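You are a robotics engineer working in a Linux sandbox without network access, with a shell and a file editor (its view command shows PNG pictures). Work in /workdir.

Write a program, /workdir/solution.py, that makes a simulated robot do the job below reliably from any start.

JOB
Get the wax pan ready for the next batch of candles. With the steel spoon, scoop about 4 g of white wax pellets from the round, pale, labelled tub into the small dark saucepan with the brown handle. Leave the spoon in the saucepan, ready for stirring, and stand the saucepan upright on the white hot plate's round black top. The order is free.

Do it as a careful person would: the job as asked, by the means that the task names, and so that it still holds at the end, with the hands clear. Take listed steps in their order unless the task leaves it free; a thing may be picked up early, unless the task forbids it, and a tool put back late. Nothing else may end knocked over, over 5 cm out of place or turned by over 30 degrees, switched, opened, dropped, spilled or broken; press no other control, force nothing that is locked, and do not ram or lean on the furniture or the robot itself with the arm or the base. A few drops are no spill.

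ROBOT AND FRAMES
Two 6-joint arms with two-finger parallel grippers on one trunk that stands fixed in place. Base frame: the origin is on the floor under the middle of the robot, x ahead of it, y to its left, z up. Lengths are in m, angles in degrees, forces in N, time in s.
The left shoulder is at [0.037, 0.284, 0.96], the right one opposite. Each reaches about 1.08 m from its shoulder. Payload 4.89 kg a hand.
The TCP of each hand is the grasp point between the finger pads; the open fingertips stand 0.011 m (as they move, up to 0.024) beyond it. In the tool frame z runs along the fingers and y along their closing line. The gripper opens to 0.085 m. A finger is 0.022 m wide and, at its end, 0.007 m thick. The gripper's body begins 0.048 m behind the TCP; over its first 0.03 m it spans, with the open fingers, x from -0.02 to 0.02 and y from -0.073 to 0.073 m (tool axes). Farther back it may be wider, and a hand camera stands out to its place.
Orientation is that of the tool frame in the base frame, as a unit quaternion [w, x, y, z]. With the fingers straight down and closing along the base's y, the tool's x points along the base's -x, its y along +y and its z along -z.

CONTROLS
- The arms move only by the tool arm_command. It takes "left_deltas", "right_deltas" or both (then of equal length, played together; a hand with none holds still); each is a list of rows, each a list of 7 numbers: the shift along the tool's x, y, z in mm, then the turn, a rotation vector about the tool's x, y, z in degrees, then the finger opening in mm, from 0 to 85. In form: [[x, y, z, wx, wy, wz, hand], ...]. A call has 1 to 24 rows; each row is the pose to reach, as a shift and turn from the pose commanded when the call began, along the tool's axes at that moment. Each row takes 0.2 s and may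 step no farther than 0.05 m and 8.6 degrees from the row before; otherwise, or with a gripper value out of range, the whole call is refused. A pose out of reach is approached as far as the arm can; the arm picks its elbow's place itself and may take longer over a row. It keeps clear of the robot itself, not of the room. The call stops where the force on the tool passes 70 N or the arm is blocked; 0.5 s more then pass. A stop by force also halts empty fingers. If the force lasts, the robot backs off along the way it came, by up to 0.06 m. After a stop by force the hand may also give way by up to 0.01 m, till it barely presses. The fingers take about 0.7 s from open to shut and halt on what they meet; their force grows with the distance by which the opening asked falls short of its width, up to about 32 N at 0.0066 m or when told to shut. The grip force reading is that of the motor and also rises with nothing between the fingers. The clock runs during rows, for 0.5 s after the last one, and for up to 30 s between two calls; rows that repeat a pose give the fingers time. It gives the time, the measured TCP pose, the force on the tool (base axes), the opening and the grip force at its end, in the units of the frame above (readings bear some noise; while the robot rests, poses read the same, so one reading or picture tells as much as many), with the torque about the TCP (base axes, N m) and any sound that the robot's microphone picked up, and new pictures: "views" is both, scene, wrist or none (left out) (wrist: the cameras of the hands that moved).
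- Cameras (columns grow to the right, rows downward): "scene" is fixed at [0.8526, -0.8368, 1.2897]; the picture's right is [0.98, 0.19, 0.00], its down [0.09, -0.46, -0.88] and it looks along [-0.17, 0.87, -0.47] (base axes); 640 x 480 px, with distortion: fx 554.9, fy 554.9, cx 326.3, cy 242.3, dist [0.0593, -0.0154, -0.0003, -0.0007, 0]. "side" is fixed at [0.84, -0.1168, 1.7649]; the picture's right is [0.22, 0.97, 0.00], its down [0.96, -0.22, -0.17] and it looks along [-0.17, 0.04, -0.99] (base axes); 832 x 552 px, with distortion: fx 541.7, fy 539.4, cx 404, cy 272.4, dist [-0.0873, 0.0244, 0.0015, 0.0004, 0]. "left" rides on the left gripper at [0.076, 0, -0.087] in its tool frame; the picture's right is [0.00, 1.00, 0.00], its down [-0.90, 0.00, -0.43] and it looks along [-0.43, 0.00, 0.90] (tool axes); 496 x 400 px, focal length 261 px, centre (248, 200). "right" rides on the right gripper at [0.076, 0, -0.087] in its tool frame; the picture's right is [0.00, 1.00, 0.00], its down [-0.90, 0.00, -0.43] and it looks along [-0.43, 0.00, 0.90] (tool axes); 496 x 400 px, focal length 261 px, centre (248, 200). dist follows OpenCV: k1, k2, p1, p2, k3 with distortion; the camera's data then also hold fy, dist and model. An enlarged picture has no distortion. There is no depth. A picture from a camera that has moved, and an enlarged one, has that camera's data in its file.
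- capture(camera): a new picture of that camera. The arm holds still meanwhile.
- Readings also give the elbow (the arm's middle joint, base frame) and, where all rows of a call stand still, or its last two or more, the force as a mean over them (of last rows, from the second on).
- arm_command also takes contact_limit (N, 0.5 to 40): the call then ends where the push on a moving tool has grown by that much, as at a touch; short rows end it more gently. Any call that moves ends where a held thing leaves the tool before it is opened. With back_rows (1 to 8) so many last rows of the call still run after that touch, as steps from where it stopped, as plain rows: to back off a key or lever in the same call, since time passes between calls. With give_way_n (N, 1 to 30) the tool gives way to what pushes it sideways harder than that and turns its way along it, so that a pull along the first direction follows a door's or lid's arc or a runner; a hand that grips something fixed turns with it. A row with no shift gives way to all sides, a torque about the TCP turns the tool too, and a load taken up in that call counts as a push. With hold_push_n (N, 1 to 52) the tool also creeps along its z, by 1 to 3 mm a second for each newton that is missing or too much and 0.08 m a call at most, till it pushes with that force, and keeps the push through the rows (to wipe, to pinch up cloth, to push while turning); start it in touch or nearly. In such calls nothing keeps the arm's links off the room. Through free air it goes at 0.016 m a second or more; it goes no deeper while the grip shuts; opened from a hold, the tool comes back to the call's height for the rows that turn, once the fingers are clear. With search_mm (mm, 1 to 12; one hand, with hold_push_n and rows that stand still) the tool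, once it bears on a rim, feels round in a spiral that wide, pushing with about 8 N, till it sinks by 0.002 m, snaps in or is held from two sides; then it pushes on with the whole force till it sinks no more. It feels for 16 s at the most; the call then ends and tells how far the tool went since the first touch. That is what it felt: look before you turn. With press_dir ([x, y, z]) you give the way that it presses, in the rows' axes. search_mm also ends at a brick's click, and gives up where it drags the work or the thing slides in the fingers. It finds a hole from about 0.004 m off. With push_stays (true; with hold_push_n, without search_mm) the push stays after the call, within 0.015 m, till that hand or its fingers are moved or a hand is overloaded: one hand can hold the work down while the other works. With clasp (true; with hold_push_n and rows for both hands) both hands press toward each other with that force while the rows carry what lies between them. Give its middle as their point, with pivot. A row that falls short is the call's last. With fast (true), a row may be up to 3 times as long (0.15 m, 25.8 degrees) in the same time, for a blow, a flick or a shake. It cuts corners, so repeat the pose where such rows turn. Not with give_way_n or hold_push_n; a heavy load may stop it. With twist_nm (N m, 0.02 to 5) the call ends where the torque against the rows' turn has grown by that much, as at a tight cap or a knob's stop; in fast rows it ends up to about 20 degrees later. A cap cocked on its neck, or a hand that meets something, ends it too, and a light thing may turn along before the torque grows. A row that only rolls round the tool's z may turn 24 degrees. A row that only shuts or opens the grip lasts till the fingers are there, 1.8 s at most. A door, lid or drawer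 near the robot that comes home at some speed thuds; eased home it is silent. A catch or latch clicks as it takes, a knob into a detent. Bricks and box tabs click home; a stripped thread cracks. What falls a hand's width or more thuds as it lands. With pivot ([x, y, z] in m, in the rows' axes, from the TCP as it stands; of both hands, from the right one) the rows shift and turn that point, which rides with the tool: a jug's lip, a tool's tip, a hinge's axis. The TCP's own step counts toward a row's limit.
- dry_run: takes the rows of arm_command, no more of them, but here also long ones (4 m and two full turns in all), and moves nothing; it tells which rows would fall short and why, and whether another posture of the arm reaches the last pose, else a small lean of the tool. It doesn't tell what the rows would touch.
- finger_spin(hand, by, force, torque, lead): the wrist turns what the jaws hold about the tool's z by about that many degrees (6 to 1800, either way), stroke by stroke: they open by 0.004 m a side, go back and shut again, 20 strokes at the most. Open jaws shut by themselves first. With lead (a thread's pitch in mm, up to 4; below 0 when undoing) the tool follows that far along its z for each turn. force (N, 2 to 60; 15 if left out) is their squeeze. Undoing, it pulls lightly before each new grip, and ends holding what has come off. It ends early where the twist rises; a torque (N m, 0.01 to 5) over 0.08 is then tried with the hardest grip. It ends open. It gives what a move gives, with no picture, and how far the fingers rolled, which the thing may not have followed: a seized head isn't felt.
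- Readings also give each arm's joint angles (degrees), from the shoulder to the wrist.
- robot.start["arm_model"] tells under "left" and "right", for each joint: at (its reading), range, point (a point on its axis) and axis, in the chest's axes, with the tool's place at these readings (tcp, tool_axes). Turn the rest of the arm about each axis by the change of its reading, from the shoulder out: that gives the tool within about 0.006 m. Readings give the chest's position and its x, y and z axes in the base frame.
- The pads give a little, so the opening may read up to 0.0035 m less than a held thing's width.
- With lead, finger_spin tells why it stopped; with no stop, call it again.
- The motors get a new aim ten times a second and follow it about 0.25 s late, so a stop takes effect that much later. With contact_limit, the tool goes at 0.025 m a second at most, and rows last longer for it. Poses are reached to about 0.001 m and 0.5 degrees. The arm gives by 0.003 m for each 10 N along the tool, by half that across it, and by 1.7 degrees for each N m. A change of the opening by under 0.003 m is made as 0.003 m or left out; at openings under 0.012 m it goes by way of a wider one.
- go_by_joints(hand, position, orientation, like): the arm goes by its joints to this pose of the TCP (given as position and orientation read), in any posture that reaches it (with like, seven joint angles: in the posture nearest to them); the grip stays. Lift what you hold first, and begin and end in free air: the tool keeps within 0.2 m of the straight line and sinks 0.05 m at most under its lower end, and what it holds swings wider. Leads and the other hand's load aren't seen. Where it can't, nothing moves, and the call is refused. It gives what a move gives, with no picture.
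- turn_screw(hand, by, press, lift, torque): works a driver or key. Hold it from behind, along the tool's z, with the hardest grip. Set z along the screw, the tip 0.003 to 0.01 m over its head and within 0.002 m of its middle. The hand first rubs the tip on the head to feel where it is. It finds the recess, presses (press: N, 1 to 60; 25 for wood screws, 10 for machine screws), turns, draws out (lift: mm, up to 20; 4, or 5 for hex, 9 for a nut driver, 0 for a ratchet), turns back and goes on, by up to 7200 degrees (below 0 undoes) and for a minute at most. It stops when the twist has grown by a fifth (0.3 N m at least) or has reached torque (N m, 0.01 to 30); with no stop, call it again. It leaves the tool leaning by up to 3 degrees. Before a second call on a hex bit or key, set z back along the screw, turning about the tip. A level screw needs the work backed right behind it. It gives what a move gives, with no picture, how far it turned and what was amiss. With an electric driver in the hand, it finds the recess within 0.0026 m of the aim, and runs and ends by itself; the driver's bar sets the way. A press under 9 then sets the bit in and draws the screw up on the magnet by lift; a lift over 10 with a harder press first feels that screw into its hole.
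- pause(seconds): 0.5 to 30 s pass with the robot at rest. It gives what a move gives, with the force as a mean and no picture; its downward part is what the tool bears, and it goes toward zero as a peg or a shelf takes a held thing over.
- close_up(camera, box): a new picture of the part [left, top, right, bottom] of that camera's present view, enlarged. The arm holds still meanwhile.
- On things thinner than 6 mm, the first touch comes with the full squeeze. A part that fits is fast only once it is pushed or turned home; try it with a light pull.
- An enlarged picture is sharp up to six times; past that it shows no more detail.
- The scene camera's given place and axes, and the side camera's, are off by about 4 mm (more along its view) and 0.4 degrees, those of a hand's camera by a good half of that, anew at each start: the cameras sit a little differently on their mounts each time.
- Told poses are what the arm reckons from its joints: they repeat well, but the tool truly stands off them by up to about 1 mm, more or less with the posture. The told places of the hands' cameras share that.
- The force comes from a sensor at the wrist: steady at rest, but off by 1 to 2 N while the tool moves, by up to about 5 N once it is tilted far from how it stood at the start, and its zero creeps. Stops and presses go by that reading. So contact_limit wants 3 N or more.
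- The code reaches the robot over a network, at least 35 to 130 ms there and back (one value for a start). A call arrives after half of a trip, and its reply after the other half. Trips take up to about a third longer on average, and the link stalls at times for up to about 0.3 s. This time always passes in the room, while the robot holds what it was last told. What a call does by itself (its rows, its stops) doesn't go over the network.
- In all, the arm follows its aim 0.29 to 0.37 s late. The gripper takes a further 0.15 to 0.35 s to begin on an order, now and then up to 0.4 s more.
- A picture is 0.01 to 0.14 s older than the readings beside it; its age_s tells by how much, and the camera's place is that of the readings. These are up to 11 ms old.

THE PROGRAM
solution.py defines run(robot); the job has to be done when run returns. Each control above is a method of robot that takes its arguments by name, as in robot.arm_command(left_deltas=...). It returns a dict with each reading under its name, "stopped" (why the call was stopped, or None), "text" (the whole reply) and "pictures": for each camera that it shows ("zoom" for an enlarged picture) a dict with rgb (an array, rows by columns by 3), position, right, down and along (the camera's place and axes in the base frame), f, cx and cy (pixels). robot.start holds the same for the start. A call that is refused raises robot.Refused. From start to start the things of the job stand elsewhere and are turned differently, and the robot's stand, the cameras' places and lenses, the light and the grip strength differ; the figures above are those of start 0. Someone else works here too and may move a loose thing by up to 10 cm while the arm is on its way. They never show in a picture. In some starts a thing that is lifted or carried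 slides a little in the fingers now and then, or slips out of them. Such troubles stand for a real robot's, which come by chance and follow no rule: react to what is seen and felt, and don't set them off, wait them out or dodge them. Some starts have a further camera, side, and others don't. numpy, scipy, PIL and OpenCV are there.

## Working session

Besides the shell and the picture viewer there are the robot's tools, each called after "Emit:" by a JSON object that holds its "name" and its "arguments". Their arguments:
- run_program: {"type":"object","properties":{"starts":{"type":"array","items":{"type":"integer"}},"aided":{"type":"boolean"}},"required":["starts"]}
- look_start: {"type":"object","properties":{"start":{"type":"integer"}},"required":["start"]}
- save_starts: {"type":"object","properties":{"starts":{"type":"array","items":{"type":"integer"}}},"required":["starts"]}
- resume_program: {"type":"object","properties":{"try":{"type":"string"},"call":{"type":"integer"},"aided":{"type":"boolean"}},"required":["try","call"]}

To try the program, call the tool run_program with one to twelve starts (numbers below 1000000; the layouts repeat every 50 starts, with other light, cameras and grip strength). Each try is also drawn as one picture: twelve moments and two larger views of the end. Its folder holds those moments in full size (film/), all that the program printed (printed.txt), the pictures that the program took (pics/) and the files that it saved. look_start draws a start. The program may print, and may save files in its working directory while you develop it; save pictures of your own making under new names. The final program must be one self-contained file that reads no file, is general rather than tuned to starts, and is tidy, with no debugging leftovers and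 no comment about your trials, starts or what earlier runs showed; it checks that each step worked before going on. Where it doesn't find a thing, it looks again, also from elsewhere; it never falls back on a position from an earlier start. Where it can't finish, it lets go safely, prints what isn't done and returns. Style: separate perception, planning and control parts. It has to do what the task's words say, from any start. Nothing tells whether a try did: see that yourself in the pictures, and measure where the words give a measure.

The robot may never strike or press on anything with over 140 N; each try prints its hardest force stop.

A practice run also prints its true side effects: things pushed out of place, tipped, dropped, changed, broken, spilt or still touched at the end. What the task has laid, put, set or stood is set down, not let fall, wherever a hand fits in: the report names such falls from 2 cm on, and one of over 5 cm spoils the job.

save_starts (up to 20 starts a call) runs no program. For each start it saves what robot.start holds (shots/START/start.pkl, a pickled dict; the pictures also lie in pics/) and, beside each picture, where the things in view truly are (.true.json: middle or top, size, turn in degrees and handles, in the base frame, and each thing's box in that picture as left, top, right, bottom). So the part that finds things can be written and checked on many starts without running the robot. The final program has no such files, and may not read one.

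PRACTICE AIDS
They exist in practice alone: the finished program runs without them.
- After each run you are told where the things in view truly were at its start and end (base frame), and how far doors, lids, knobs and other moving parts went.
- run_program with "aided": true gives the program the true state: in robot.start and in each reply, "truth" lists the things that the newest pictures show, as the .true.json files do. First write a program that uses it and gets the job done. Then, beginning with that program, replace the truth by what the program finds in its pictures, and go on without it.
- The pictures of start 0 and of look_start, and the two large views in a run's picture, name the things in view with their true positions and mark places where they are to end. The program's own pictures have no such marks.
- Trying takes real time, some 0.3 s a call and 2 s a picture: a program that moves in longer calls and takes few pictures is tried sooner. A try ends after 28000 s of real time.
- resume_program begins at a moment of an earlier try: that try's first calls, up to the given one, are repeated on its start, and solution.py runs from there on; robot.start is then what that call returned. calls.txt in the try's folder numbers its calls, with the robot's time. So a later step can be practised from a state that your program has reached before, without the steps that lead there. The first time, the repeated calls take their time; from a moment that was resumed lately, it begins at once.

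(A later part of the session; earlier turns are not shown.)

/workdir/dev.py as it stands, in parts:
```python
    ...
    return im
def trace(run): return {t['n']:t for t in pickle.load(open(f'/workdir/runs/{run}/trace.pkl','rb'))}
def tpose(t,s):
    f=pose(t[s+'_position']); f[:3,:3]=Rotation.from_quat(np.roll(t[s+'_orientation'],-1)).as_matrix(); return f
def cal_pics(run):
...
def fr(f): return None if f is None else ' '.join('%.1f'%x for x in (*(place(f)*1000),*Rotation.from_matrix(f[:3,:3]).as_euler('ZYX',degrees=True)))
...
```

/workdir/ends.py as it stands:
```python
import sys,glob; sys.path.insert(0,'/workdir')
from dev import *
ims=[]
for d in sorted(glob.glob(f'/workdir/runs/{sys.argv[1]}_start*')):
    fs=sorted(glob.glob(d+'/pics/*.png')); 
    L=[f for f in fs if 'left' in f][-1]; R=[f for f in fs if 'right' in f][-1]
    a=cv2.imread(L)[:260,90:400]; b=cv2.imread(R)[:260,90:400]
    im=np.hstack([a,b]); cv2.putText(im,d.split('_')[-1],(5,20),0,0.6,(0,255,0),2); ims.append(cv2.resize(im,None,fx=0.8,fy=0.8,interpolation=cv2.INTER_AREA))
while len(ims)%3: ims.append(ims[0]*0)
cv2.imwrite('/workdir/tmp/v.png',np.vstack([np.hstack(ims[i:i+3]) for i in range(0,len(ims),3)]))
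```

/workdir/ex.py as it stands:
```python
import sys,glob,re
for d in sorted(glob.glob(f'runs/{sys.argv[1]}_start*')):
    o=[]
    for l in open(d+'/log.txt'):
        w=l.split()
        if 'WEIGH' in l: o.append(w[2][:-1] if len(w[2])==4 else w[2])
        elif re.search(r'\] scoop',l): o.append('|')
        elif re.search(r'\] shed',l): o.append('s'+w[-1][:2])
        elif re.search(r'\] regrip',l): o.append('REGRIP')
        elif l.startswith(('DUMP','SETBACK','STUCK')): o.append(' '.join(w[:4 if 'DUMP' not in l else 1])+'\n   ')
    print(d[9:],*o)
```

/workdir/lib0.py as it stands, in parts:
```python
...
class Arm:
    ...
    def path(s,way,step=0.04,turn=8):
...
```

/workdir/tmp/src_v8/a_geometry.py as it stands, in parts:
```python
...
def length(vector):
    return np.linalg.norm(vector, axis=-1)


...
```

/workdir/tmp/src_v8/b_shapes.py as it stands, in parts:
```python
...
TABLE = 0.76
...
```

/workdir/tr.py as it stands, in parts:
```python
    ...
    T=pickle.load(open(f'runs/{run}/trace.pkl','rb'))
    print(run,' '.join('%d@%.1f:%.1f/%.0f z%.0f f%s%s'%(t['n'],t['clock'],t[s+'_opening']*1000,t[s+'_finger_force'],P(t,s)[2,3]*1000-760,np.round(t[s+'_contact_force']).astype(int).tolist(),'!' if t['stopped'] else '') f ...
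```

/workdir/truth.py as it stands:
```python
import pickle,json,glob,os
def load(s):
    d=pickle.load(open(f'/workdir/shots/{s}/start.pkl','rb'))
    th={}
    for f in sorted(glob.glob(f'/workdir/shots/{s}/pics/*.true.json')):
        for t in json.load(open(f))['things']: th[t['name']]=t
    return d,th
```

```bash
cd /workdir; python ex.py 040 | cut -c1-200; grep -v "track tub\|find tub None\|find pan None" runs/040_start38/log.txt | cut -c1-150 | sed -n '18,200p'
```

```text
start101 | 5.2 s43 4.8 s46 4.7 s48 4.4 s51 4.5 s53 4.3
start115 SETBACK spoon was not
    | 6.1 s45 5.1 s48 4.9 s51 4.7 s53 3.7
start128 SETBACK spoon slipped out
    | 5.2 s43 4.2
start134 | 5.9 s45 4.7 s47 4.6 s50 4.5 s52 4.5 s55 4.1
start38 SETBACK spoon slipped out
    | 5.3 s43 5.2 s47 5.1 s49 4.8 s52 4.6 s54 3.6 SETBACK pan slipped out
   
start39 | 4.6 s43 4.1
start60 | 5.1 s43 4.8 s45 4.7 s48 4.6 s50 4.6 s53 4.5 s55 4.1
start61 | 5.8 s45 4.8 s47 4.7 s50 4.7 s52 4.6 s55 3.7
start65 | 5.5 s44 4.3 s46 4.3
start67 | 5.2 s43 4.4 s46 4.3 s48 4.1
start78 | 4.7 s43 3.9
start84 | 6.1 s45 5.5 s49 3.2 | 5.8 s45 4.6 s47 4.1
[33 t=88 r=251] recover
[34 t=90 r=254] survey
[34 t=90 r=254] locate_spoon
  SPOON 867.7 -44.5 789.6 -5.4 -7.4 -14.2 agree -0.07 () False
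  LEAN tub None 0.08
  LEAN pan None 0.00
  SPOON 822.9 -5.2 770.3 85.1 0.4 10.5 agree 0.86 () False
[40 t=95 r=280] park_spoon right
[40 t=95 r=280] pinch_edges
  track spoon agree 0.90 [-0.5, 0.3, 0.0] true None
  feel True [0.7, -0.1, 6.6]
  gap 0.0139
  feel False [0.3, 0.0, 0.0]
[50 t=124 r=320] locate_spoon
  SPOON 760.3 60.0 770.3 89.9 0.4 10.9 agree 0.88 () False
[56 t=129 r=334] hand_over
[56 t=129 r=334] pinch_edges
  track spoon agree 0.91 [-0.1, -1.2, 0.0] true None
  feel True [0.8, 0.0, 6.2]
  gap 0.0139
[65 t=156 r=373] take_faces
  gap 0.0023
  [85] INSPECT a0.81 gap 2.3 684.6 -142.3 903.9 99.6 27.3 -0.7 | 2.7 1.4 -0.7 -0.2 0.6 -0.3
[85 t=190 r=439] scoop
  [104] INSPECT a0.77 gap 2.3 685.4 -144.7 906.6 100.4 26.6 -1.8 | 2.9 1.4 -1.6 0.1 0.5 -1.9
  [104] WEIGH 5.36
[104 t=215 r=535] shed 43.8959
  [117] INSPECT a0.78 gap 2.3 684.4 -142.4 907.5 99.8 27.2 1.6 | 2.6 1.3 -0.8 -0.1 0.8 -0.5
  [117] WEIGH 5.24
[117 t=228 r=563] shed 47.0001
  [130] INSPECT a0.77 gap 2.3 684.2 -143.7 906.7 100.2 26.4 -0.4 | 2.4 1.4 -0.9 -0.1 0.4 -1.2
  [130] WEIGH 5.10
[130 t=241 r=593] shed 49.7528
  [143] INSPECT a0.79 gap 2.3 684.6 -143.1 906.0 100.3 27.3 -0.0 | 2.6 1.5 -0.9 0.0 0.5 -1.3
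  [143] WEIGH 4.86
[143 t=255 r=622] shed 52.2528
  [156] INSPECT a0.78 gap 2.3 684.9 -143.0 906.3 99.9 27.0 0.0 | 2.9 1.4 -0.9 0.0 0.3 -1.3
  [156] WEIGH 4.69
[156 t=268 r=657] shed 54.7528
  [169] INSPECT a0.78 gap 2.3 685.0 -142.9 907.0 99.7 27.6 1.0 | 2.5 1.6 -1.0 -0.2 0.9 -0.1
  [169] WEIGH 3.67
[169 t=282 r=691] serve
  track pan agree 0.94 [-0.5, -2.6, 0.0] true None
[177 t=305 r=1699] carry_pan
  track pan agree 0.86 [0.5, 2.6, 0.0] true None
[180 t=311 r=2106] check_spoon
  LEAN pan 664.9 219.0 774.2 78.5 29.1 3.0 0.84
[181 t=311 r=2119] take_handle
  feel False [0.2, -0.2, 0.1]
  gap 0.0168
[184 t=318 r=2785] check_plate
  track plate agree 0.96 [-0.1, 0.1, 0.0] true None
  inhand 3.1 0.6 2.5 -0.0 -0.8 0.4 0.91
  inhand 3.1 0.9 2.0 -0.0 -0.7 0.6 0.91
   [189 t=322.1] stopped in row 9 (left hand): the held thing left the tool; the commanded pose is now the measured one
SETBACK pan slipped out of the fingers
[189 t=322 r=3107] recover
[190 t=323 r=3205] survey
  find pan 653.5 211.8 760.0 99.6 0.0 0.0 best agree 0.83 true None
[197 t=333 r=4118] carry_pan
  track pan agree 0.89 [0.6, 1.1, 0.0] true None
[200 t=350 r=4788] check_spoon
  LEAN pan 664.2 221.8 776.5 9.5 31.9 6.0 0.78
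[201 t=350 r=4793] take_handle
  feel False [-0.1, 0.1, 0.2]
  gap 0.0168
[204 t=357 r=4980] check_plate
  track plate agree 0.96 [-0.2, 0.0, 0.0] true None
  inhand 2.9 0.5 2.6 0.0 -0.6 0.1 0.90
  inhand 3.2 0.2 2.1 0.0 -0.7 0.1 0.90
  inhand 4.2 0.6 2.4 -0.0 -1.1 0.0 0.88
  inhand 7.5 0.7 -5.6 -0.0 -4.8 0.1 0.86
[212 t=366 r=5234] check_plate
  track plate agree 0.96 [-0.0, 0.0, 0.0] true None
  inhand 8.8 -0.0 -5.6 -0.0 -5.4 0.1 0.89
  feel True [0.5, 0.1, 13.9]
[219 t=376 r=5505] check_result
  track pan agree 0.84 [2.0, -5.6, 0.0] true None
  LEAN pan 954.0 108.3 843.9 7.0 26.8 -4.0 0.78
[221 t=376 r=5512] let_go
```

View /workdir/runs/040_start38/film.png

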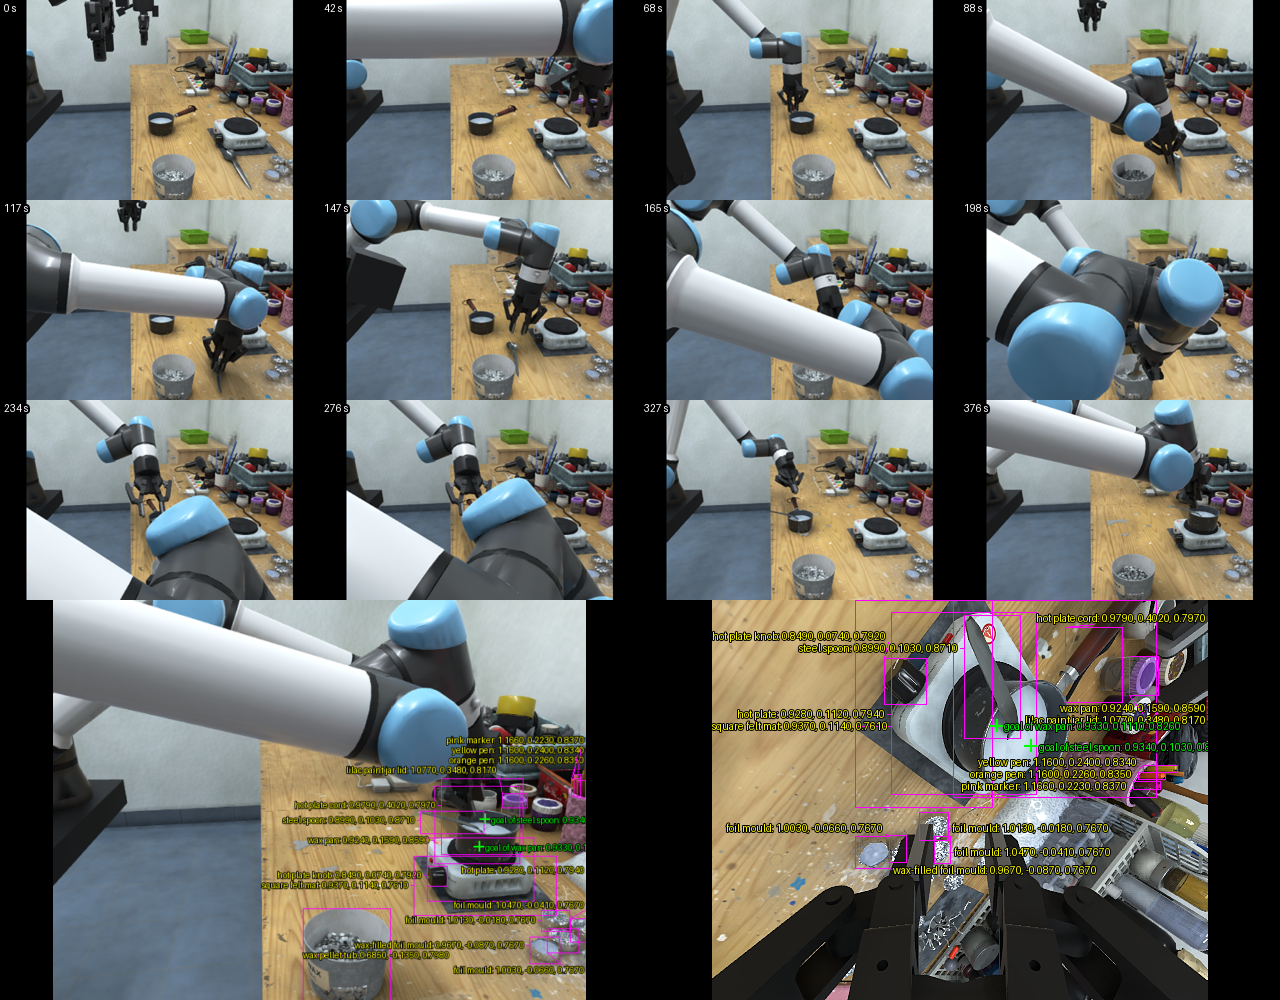

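```bash
cd /workdir; cat tr.py; python tr.py 040_start38 left 183 191; cat > slips.py <<'EOF'
from dev import *
import os
for d in sorted(glob.glob('/workdir/runs/0[2-4]*')):
    if not os.path.exists(d+'/trace.pkl'): continue
    T=trace(d.split('/')[-1])
    for n,t in T.items():
        if t.get('stopped') and 'held thing left' in t['stopped'] and n-1 in T:
            s='left' if 'left hand' in t['stopped'] else 'right'; p=T[n-1]
            k=n-1
            while s+'_position' not in p and k>1: k-=1; p=T[k]
            print(d[14:],n,s,t['stopped'][11:18],'gap %.1f->%.1f'%(p[s+'_opening']*1e3,t[s+'_opening']*1e3),'z %.3f->%.3f'%(p[s+'_position'][2]-TABLE,t[s+'_position'][2]-TABLE),'xy %.3f'%length(np.subtract(t[s+'_position'],p[s+'_position'])[:2]),'F %.0f'%t[s+'_finger_force'],t.get('sound'))
EOF
python slips.py
```

```text
from dev import *
def P(t,s):
    f=pose(t[s+'_position']); f[:3,:3]=Rotation.from_quat(np.roll(t[s+'_orientation'],-1)).as_matrix(); return f
if __name__=='__main__':
    run,s,a,b=sys.argv[1],sys.argv[2],int(sys.argv[3]),int(sys.argv[4])
    T=pickle.load(open(f'runs/{run}/trace.pkl','rb'))
    print(run,' '.join('%d@%.1f:%.1f/%.0f z%.0f f%s%s'%(t['n'],t['clock'],t[s+'_opening']*1000,t[s+'_finger_force'],P(t,s)[2,3]*1000-760,np.round(t[s+'_contact_force']).astype(int).tolist(),'!' if t['stopped'] else '') for t in T if a<=t['n']<=b and s in t['hand']))
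040_start38 183@316.3:45.2/0 z48 f[0, 0, 0] 184@318.1:16.8/41 z48 f[0, 0, 0] 187@319.6:16.8/40 z57 f[0, 0, -4] 189@322.1:0.0/33 z106 f[0, 0, -1]! 190@323.2:0.0/33 z140 f[0, 0, -1]
028_start12 93 right row 9 ( gap 2.4->0.0 z 0.166->0.187 xy 0.176 F 28 None
028_start12 111 right row 7 ( gap 13.2->0.0 z 0.025->0.037 xy 0.076 F 29 None
028_start13 17 right row 5 ( gap 13.3->0.0 z 0.028->0.040 xy 0.046 F 19 None
028_start14 97 right row 1 ( gap 0.0->0.0 z 0.170->0.170 xy 0.001 F 22 None
028_start15 17 right row 5 ( gap 12.7->0.0 z 0.029->0.041 xy 0.053 F 19 None
028_start15 104 right row 15  gap 1.9->0.0 z 0.188->0.167 xy 0.372 F 19 None
028_start16 40 left row 8 ( gap 14.0->0.0 z 0.028->0.055 xy 0.013 F 29 None
028_start6 71 right row 10  gap 2.1->0.0 z 0.162->0.152 xy 0.117 F 32 None
030_start14 23 right row 9 ( gap 13.2->0.0 z 0.029->0.041 xy 0.116 F 21 None
030_start15 74 right row 20  gap 1.6->0.0 z 0.159->0.103 xy 0.001 F 19 None
030_start54 88 left row 5 ( gap 16.8->0.0 z 0.056->0.117 xy 0.001 F 18 None
030_start57 23 right row 7 ( gap 12.7->0.0 z 0.028->0.040 xy 0.074 F 20 None
030_start57 37 right row 6 ( gap 14.0->0.0 z 0.027->0.037 xy 0.059 F 22 None
030_start59 118 left row 5 ( gap 16.8->0.0 z 0.057->0.114 xy 0.001 F 34 None
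031_start13 40 right row 6 ( gap 14.1->0.0 z 0.028->0.041 xy 0.056 F 19 None
031_start28 125 right row 15  gap 2.0->0.0 z 0.194->0.108 xy 0.019 F 18 None
031_start28 152 left row 5 ( gap 16.8->0.0 z 0.056->0.113 xy 0.001 F 16 None
031_start28 172 left row 4 ( gap 16.8->0.0 z 0.055->0.106 xy 0.000 F 18 None
031_start28 192 left row 6 ( gap 16.8->0.0 z 0.056->0.128 xy 0.001 F 16 None
031_start3 87 right row 9 ( gap 0.8->0.0 z 0.116->0.110 xy 0.010 F 17 None
032_start1 132 right row 8 ( gap 2.0->0.0 z 0.166->0.193 xy 0.193 F 30 None
032_start13 183 right row 8 ( gap 1.9->0.0 z 0.189->0.167 xy 0.179 F 18 None
032_start13 261 right row 5 ( gap 1.9->0.0 z 0.173->0.186 xy 0.042 F 18 None
032_start18 126 left row 5 ( gap 16.8->0.0 z 0.057->0.112 xy 0.000 F 31 None
032_start18 146 left row 4 ( gap 16.8->0.0 z 0.059->0.105 xy 0.000 F 31 None
032_start29 34 right row 8 ( gap 13.3->0.0 z 0.029->0.118 xy 0.005 F 23 None
032_start6 33 left row 9 ( gap 13.2->0.0 z 0.030->0.063 xy 0.017 F 32 None
032_start6 156 left row 6 ( gap 16.8->0.0 z 0.057->0.138 xy 0.002 F 32 None
033_start34 193 right row 1 ( gap 0.0->0.0 z 0.193->0.193 xy 0.000 F 34 None
034_start5 244 right row 21  gap 2.4->0.0 z 0.197->0.114 xy 0.021 F 23 None
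035_start34 23 right row 7 ( gap 13.6->0.0 z 0.031->0.118 xy 0.002 F 33 None
035_start34 66 right row 12  gap 13.6->0.0 z 0.030->0.120 xy 0.068 F 34 None
035_start8 250 left row 8 ( gap 16.7->0.0 z 0.057->0.098 xy 0.000 F 27 None
038_start34 52 left row 7 ( gap 14.0->0.0 z 0.026->0.062 xy 0.023 F 30 None
038_start34 68 left row 7 ( gap 14.0->0.0 z 0.026->0.064 xy 0.024 F 34 None
039_start19 34 right row 5 ( gap 13.2->0.0 z 0.028->0.041 xy 0.045 F 17 None
040_start128 23 right row 10  gap 13.2->0.0 z 0.028->0.118 xy 0.031 F 23 None
040_start38 33 right row 9 ( gap 13.3->0.0 z 0.029->0.040 xy 0.078 F 33 None
040_start38 189 left row 9 ( gap 16.8->0.0 z 0.057->0.106 xy 0.001 F 33 None
```

```bash
cd /workdir; grep -v "track tub\|find tub None\|find pan None" runs/040_start115/log.txt | cut -c1-150 | sed -n '5,36p'; python tr.py 040_start115 right 17 40 | cut -c1-900; grep -h "inhand" runs/040*/log.txt runs/039*/log.txt | awk '{print $6}' | sort -n | head -12 | tr '\n' ' '
```

```text
  find spoon 855.5 -170.1 771.5 86.5 0.0 0.0 best agree 0.71 true None
[10 t=15 r=112] locate_spoon
  SPOON 855.9 -169.3 771.7 86.2 -0.2 -14.1 agree 0.78 () False
[16 t=45 r=172] park_spoon right
[16 t=45 r=172] pinch_edges
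  track spoon agree 0.76 [0.9, -0.1, 0.0] true None
  feel True [-1.1, -0.2, 5.9]
  gap 0.013
  feel False [-0.0, -0.3, -0.4]
[26 t=69 r=207] locate_spoon
  SPOON 781.9 -60.2 770.3 64.1 0.5 -10.7 agree 0.88 () False
[32 t=74 r=219] hand_over
[32 t=74 r=219] pinch_edges
  track spoon agree 0.87 [-1.4, -2.2, 0.0] true None
  feel True [-1.6, 0.2, 5.8]
  gap 0.0133
[41 t=99 r=253] take_faces
SETBACK spoon was not between the fingers
[47 t=114 r=280] recover
  feel True [0.3, 0.0, 104.9]
[50 t=119 r=287] survey
[50 t=119 r=287] locate_spoon
  SPOON 780.2 -80.5 867.8 22.9 -44.0 -15.7 agree 0.11 () False
  LEAN tub None 0.10
  LEAN pan None 0.00
  SPOON 754.8 -57.4 770.8 63.4 0.2 -10.1 agree 0.89 () False
[57 t=128 r=316] hand_over
[57 t=128 r=316] pinch_edges
  track spoon agree 0.88 [0.0, -2.0, 0.0] true None
  feel True [-1.1, 0.4, 6.1]
  gap 0.014
[65 t=159 r=355] take_faces
040_start115 17@53.2:25.9/0 z117 f[0, 0, 1] 19@55.1:25.9/0 z40 f[0, 0, 1] 20@57.0:25.9/0 z27 f[0, 1, 2]! 21@57.9:25.9/0 z29 f[0, 0, 0] 22@59.4:13.0/40 z29 f[0, 0, 1] 23@64.7:13.0/40 z39 f[0, 0, 0] 24@66.2:13.0/40 z28 f[0, 0, 1] 25@67.9:26.3/0 z28 f[0, 0, 1] 26@69.6:26.3/0 z118 f[0, 0, 0] 27@71.3:26.3/0 z186 f[0, 0, 1] 29@73.0:26.3/0 z167 f[1, 1, 1] 31@74.8:26.3/0 z202 f[0, 0, 0] 33@80.9:26.3/0 z340 f[0, 0, 0]
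-6.0 -5.8 -5.7 -5.4 -5.2 -4.8 -4.8 -4.7 -4.5 -4.4 -4.3 -4.2 
```

```bash
cd /workdir; python ends.py 040; tail -22 runs/040_start101/log.txt | cut -c1-120
```

```text
  track pan agree 0.93 [-4.0, -1.4, 0.0] true None
[152 t=242 r=1518] carry_pan
  track pan agree 0.85 [3.6, 2.4, 0.0] true None
[156 t=252 r=2237] check_spoon
  LEAN pan 585.4 229.6 781.9 71.9 28.5 0.1 0.80
[157 t=252 r=2249] take_handle
  feel False [0.2, 0.0, -0.0]
  gap 0.0168
[160 t=259 r=2734] check_plate
  track plate agree 0.96 [-4.3, -2.3, 0.0] true None
  inhand 0.6 -1.6 0.9 -0.0 -0.6 -1.5 0.83
  inhand -3.2 -0.2 -1.6 -0.0 0.7 -1.2 0.81
  inhand -3.8 -0.1 -2.1 -0.0 0.5 -0.4 0.79
  inhand 2.0 0.0 2.0 -0.0 -1.5 0.5 0.88
[168 t=268 r=3434] check_plate
  track plate agree 0.93 [0.1, 0.1, 0.0] true None
  inhand 2.2 -0.7 1.5 -0.0 -1.8 -0.2 0.89
  feel True [0.1, -0.3, 14.2]
[175 t=278 r=4224] check_result
  track pan agree 0.80 [-0.3, -4.3, 0.0] true None
  LEAN pan 876.8 41.9 838.6 170.6 30.0 2.9 0.73
[177 t=278 r=4239] let_go
```

View /workdir/tmp/v.png

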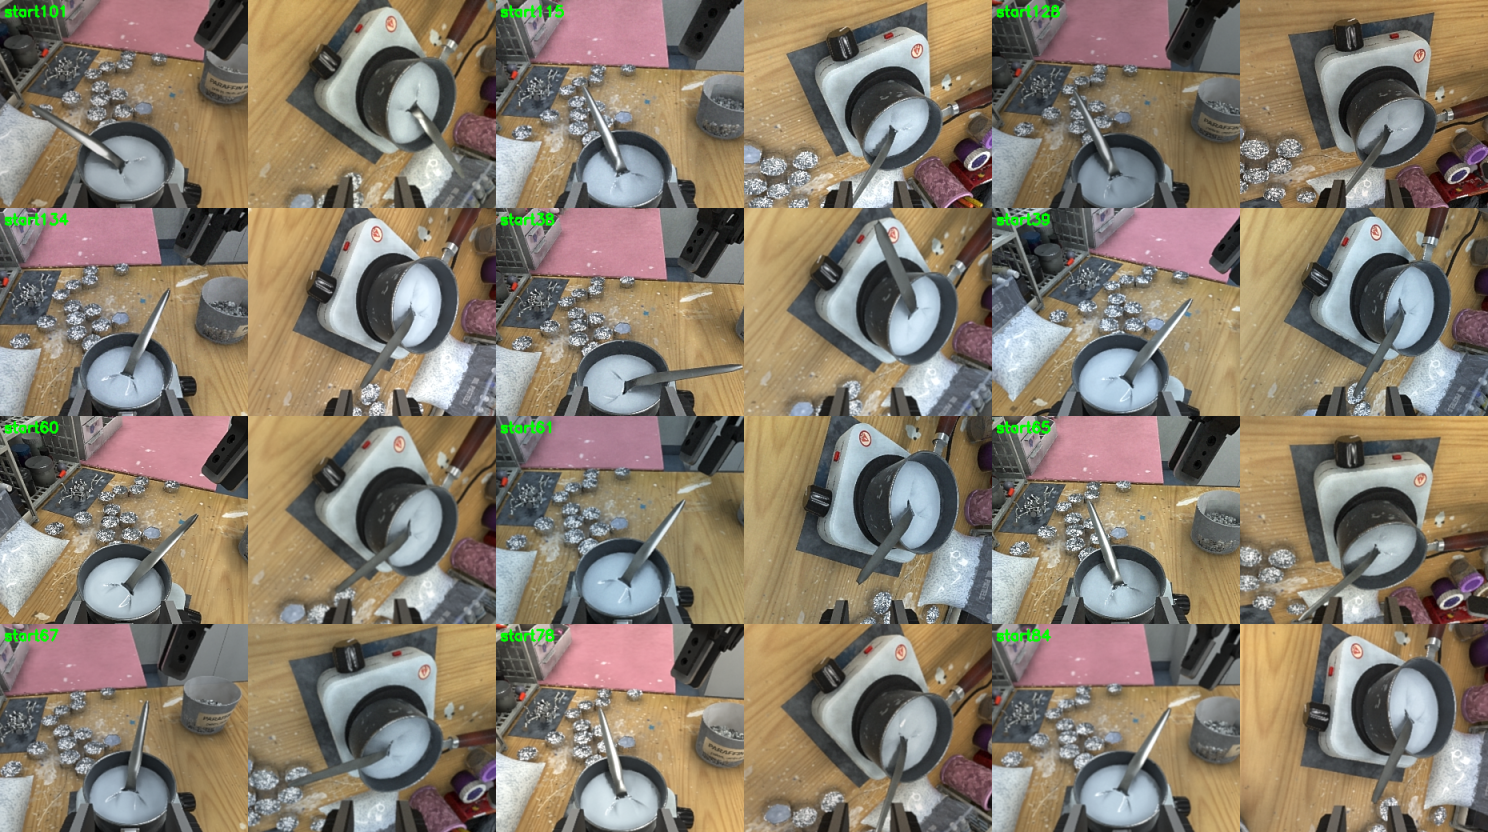

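```bash
cd /workdir; python tr.py 040_start115 right 41 50; python tr.py 040_start115 left 36 50; python - <<'EOF'
from dev import *
T=trace('040_start115')
for n in range(40,49): print(n,'L %.1f R %.1f'%(T[n]['left_opening']*1e3,T[n]['right_opening']*1e3),fr(tpose(T[n],'left')),'|',fr(tpose(T[n],'right')),T[n]['left_contact_force'])
EOF
for d in runs/039* runs/040*; do echo -n "${d#*start} "; grep -m1 INSPECT $d/log.txt | sed 's/.*|//' | tr '\n' ' '; grep INSPECT $d/log.txt | tail -1 | sed 's/.*|/ ->/'; done
```

```text
040_start115 42@104.8:26.3/0 z219 f[1, 0, 1] 43@107.9:26.3/0 z160 f[2, 0, 2] 44@109.8:26.3/0 z114 f[2, 0, 2] 45@111.5:6.1/38 z113 f[-1, -1, 2] 46@113.0:25.9/0 z113 f[1, 1, 2] 47@114.5:25.9/0 z159 f[2, 1, 2]
040_start115 37@91.7:26.3/0 z40 f[-1, 0, 0] 38@93.6:26.3/0 z26 f[-1, 0, 1]! 39@94.5:26.3/0 z28 f[-1, 0, 0] 40@96.0:13.3/40 z28 f[-1, 0, 0] 41@99.3:13.0/40 z71 f[-2, 2, 1] 48@115.9:4.0/36 z66 f[-1, 3, 1]! 49@117.4:25.9/0 z66 f[-1, 3, 2] 50@119.0:25.9/0 z146 f[-2, 2, 1]
40 L 13.3 R 26.3 759.2 -100.6 787.7 63.6 0.3 168.8 | 520.2 -588.3 1099.6 0.1 -0.1 -179.9 [-0.9, -0.4, 0.0]
41 L 13.0 R 26.3 776.2 -74.1 831.2 63.4 50.1 179.0 | 520.3 -588.2 1099.6 0.1 -0.1 -179.9 [-1.5, 2.4, 0.9]
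42 L 13.0 R 26.3 776.2 -73.9 831.1 63.3 50.0 178.9 | 655.6 -316.8 978.8 103.3 -27.3 159.7 [-1.2, 2.9, 1.3]
43 L 13.0 R 26.3 776.3 -73.9 831.1 63.3 50.0 178.9 | 723.3 -182.5 919.8 153.9 0.3 130.5 [-1.3, 2.7, 0.9]
44 L 13.0 R 26.3 776.3 -73.8 831.0 63.5 50.0 179.0 | 745.7 -133.1 873.5 154.0 -0.2 130.4 [-1.2, 2.8, 0.9]
45 L 11.5 R 6.1 777.3 -73.1 832.4 63.5 49.8 178.6 | 745.3 -133.6 873.1 153.8 -0.7 131.0 [0.1, 4.5, 3.5]
46 L 4.0 R 25.9 776.2 -73.9 831.5 63.4 50.0 179.1 | 745.3 -133.6 873.1 153.8 -0.2 130.7 [-1.8, 2.6, 1.4]
47 L 4.0 R 25.9 776.2 -74.0 831.5 63.3 50.0 178.9 | 723.3 -181.6 919.4 154.1 -0.1 130.5 [-1.6, 2.6, 1.0]
48 L 4.0 R 25.9 776.5 -74.0 826.4 63.5 50.0 179.0 | 722.3 -182.0 919.4 154.1 -0.1 130.6 [-1.4, 3.0, 1.2]
19  5.1 -17.6 -0.2 -7.2 -0.3 1.0  -> 9.3 -18.2 0.7 -6.4 -0.3 1.8
20  2.7 -1.1 -1.0 0.4 -0.0 -0.8  -> 2.7 -1.2 -0.6 0.3 -0.4 0.5
21  0.2 -0.4 -1.6 -0.4 0.0 -0.1  -> -0.2 -0.3 -1.5 -0.3 0.6 -1.0
22  3.0 -0.8 -0.7 -0.3 0.4 -0.4  -> 3.5 -0.2 0.9 -0.1 1.0 -1.0
23  3.2 -0.7 -2.6 -0.1 -0.2 0.3  -> 3.6 -0.0 -0.8 0.1 -0.1 -0.0
25  0.0 3.5 -1.1 3.0 0.1 0.4  -> 5.9 -0.5 0.0 1.8 0.8 -0.1
26  2.1 -1.6 -0.9 -0.6 0.7 0.3  -> 1.9 -1.4 -1.4 -0.5 1.0 0.5
27  1.4 -0.6 -0.8 -0.5 0.5 0.9  -> 1.6 -0.6 -1.0 -0.5 0.9 1.4
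32  -0.5 -0.6 -1.1 -0.8 0.5 -0.4  -> -1.0 -0.4 -1.6 -0.7 0.7 -0.6
33  1.4 -0.2 -0.6 0.1 0.5 -0.5  -> 0.7 -0.5 -1.3 -0.2 1.0 -0.1
36  0.4 -0.1 -0.8 2.3 0.8 -0.2  -> -7.1 -0.4 -3.0 3.1 1.0 -0.2
37  3.3 -1.4 -0.5 0.2 -0.0 0.1  -> -0.2 -2.0 -1.2 3.0 0.5 0.5
101  3.9 -0.9 -0.4 -0.6 -0.4 2.0  -> 3.7 -0.6 -0.8 -0.7 0.5 1.7
115  3.9 -0.3 0.2 0.1 0.4 0.4  -> 2.2 0.3 -0.1 1.6 0.3 -0.0
128  3.6 2.0 -1.7 0.6 -0.0 -0.4  -> 3.0 2.4 -2.0 0.8 -0.4 -1.3
134  3.4 -0.0 -0.9 0.0 0.1 0.1  -> 3.2 -0.2 -0.9 -0.0 -0.2 1.0
38  2.7 1.4 -0.7 -0.2 0.6 -0.3  -> 2.5 1.6 -1.0 -0.2 0.9 -0.1
39  -0.6 -1.2 0.4 0.0 0.4 0.5  -> -6.8 -0.9 -1.2 2.6 0.6 -0.8
60  3.2 -2.3 -0.4 -0.0 -0.2 -1.2  -> 3.0 -2.6 -1.5 -0.4 0.7 -0.1
61  2.7 -1.9 -0.2 -0.4 0.4 0.5  -> 2.1 -1.9 -1.5 -0.5 0.5 0.7
65  4.1 -0.3 -0.7 0.6 -0.3 0.4  -> 3.8 -0.1 -1.1 0.6 -0.3 0.6
67  2.7 -2.1 -2.3 -0.4 0.4 -0.3  -> 3.1 -2.4 -0.9 -0.6 -0.5 1.7
78  3.0 -1.4 -0.4 -0.4 0.0 0.1  -> -4.3 -3.6 -2.0 0.9 0.1 -1.1
84  2.2 -0.7 -0.9 0.4 -0.4 -2.2  -> 2.5 -0.3 -0.3 0.4 0.0 -1.0
```

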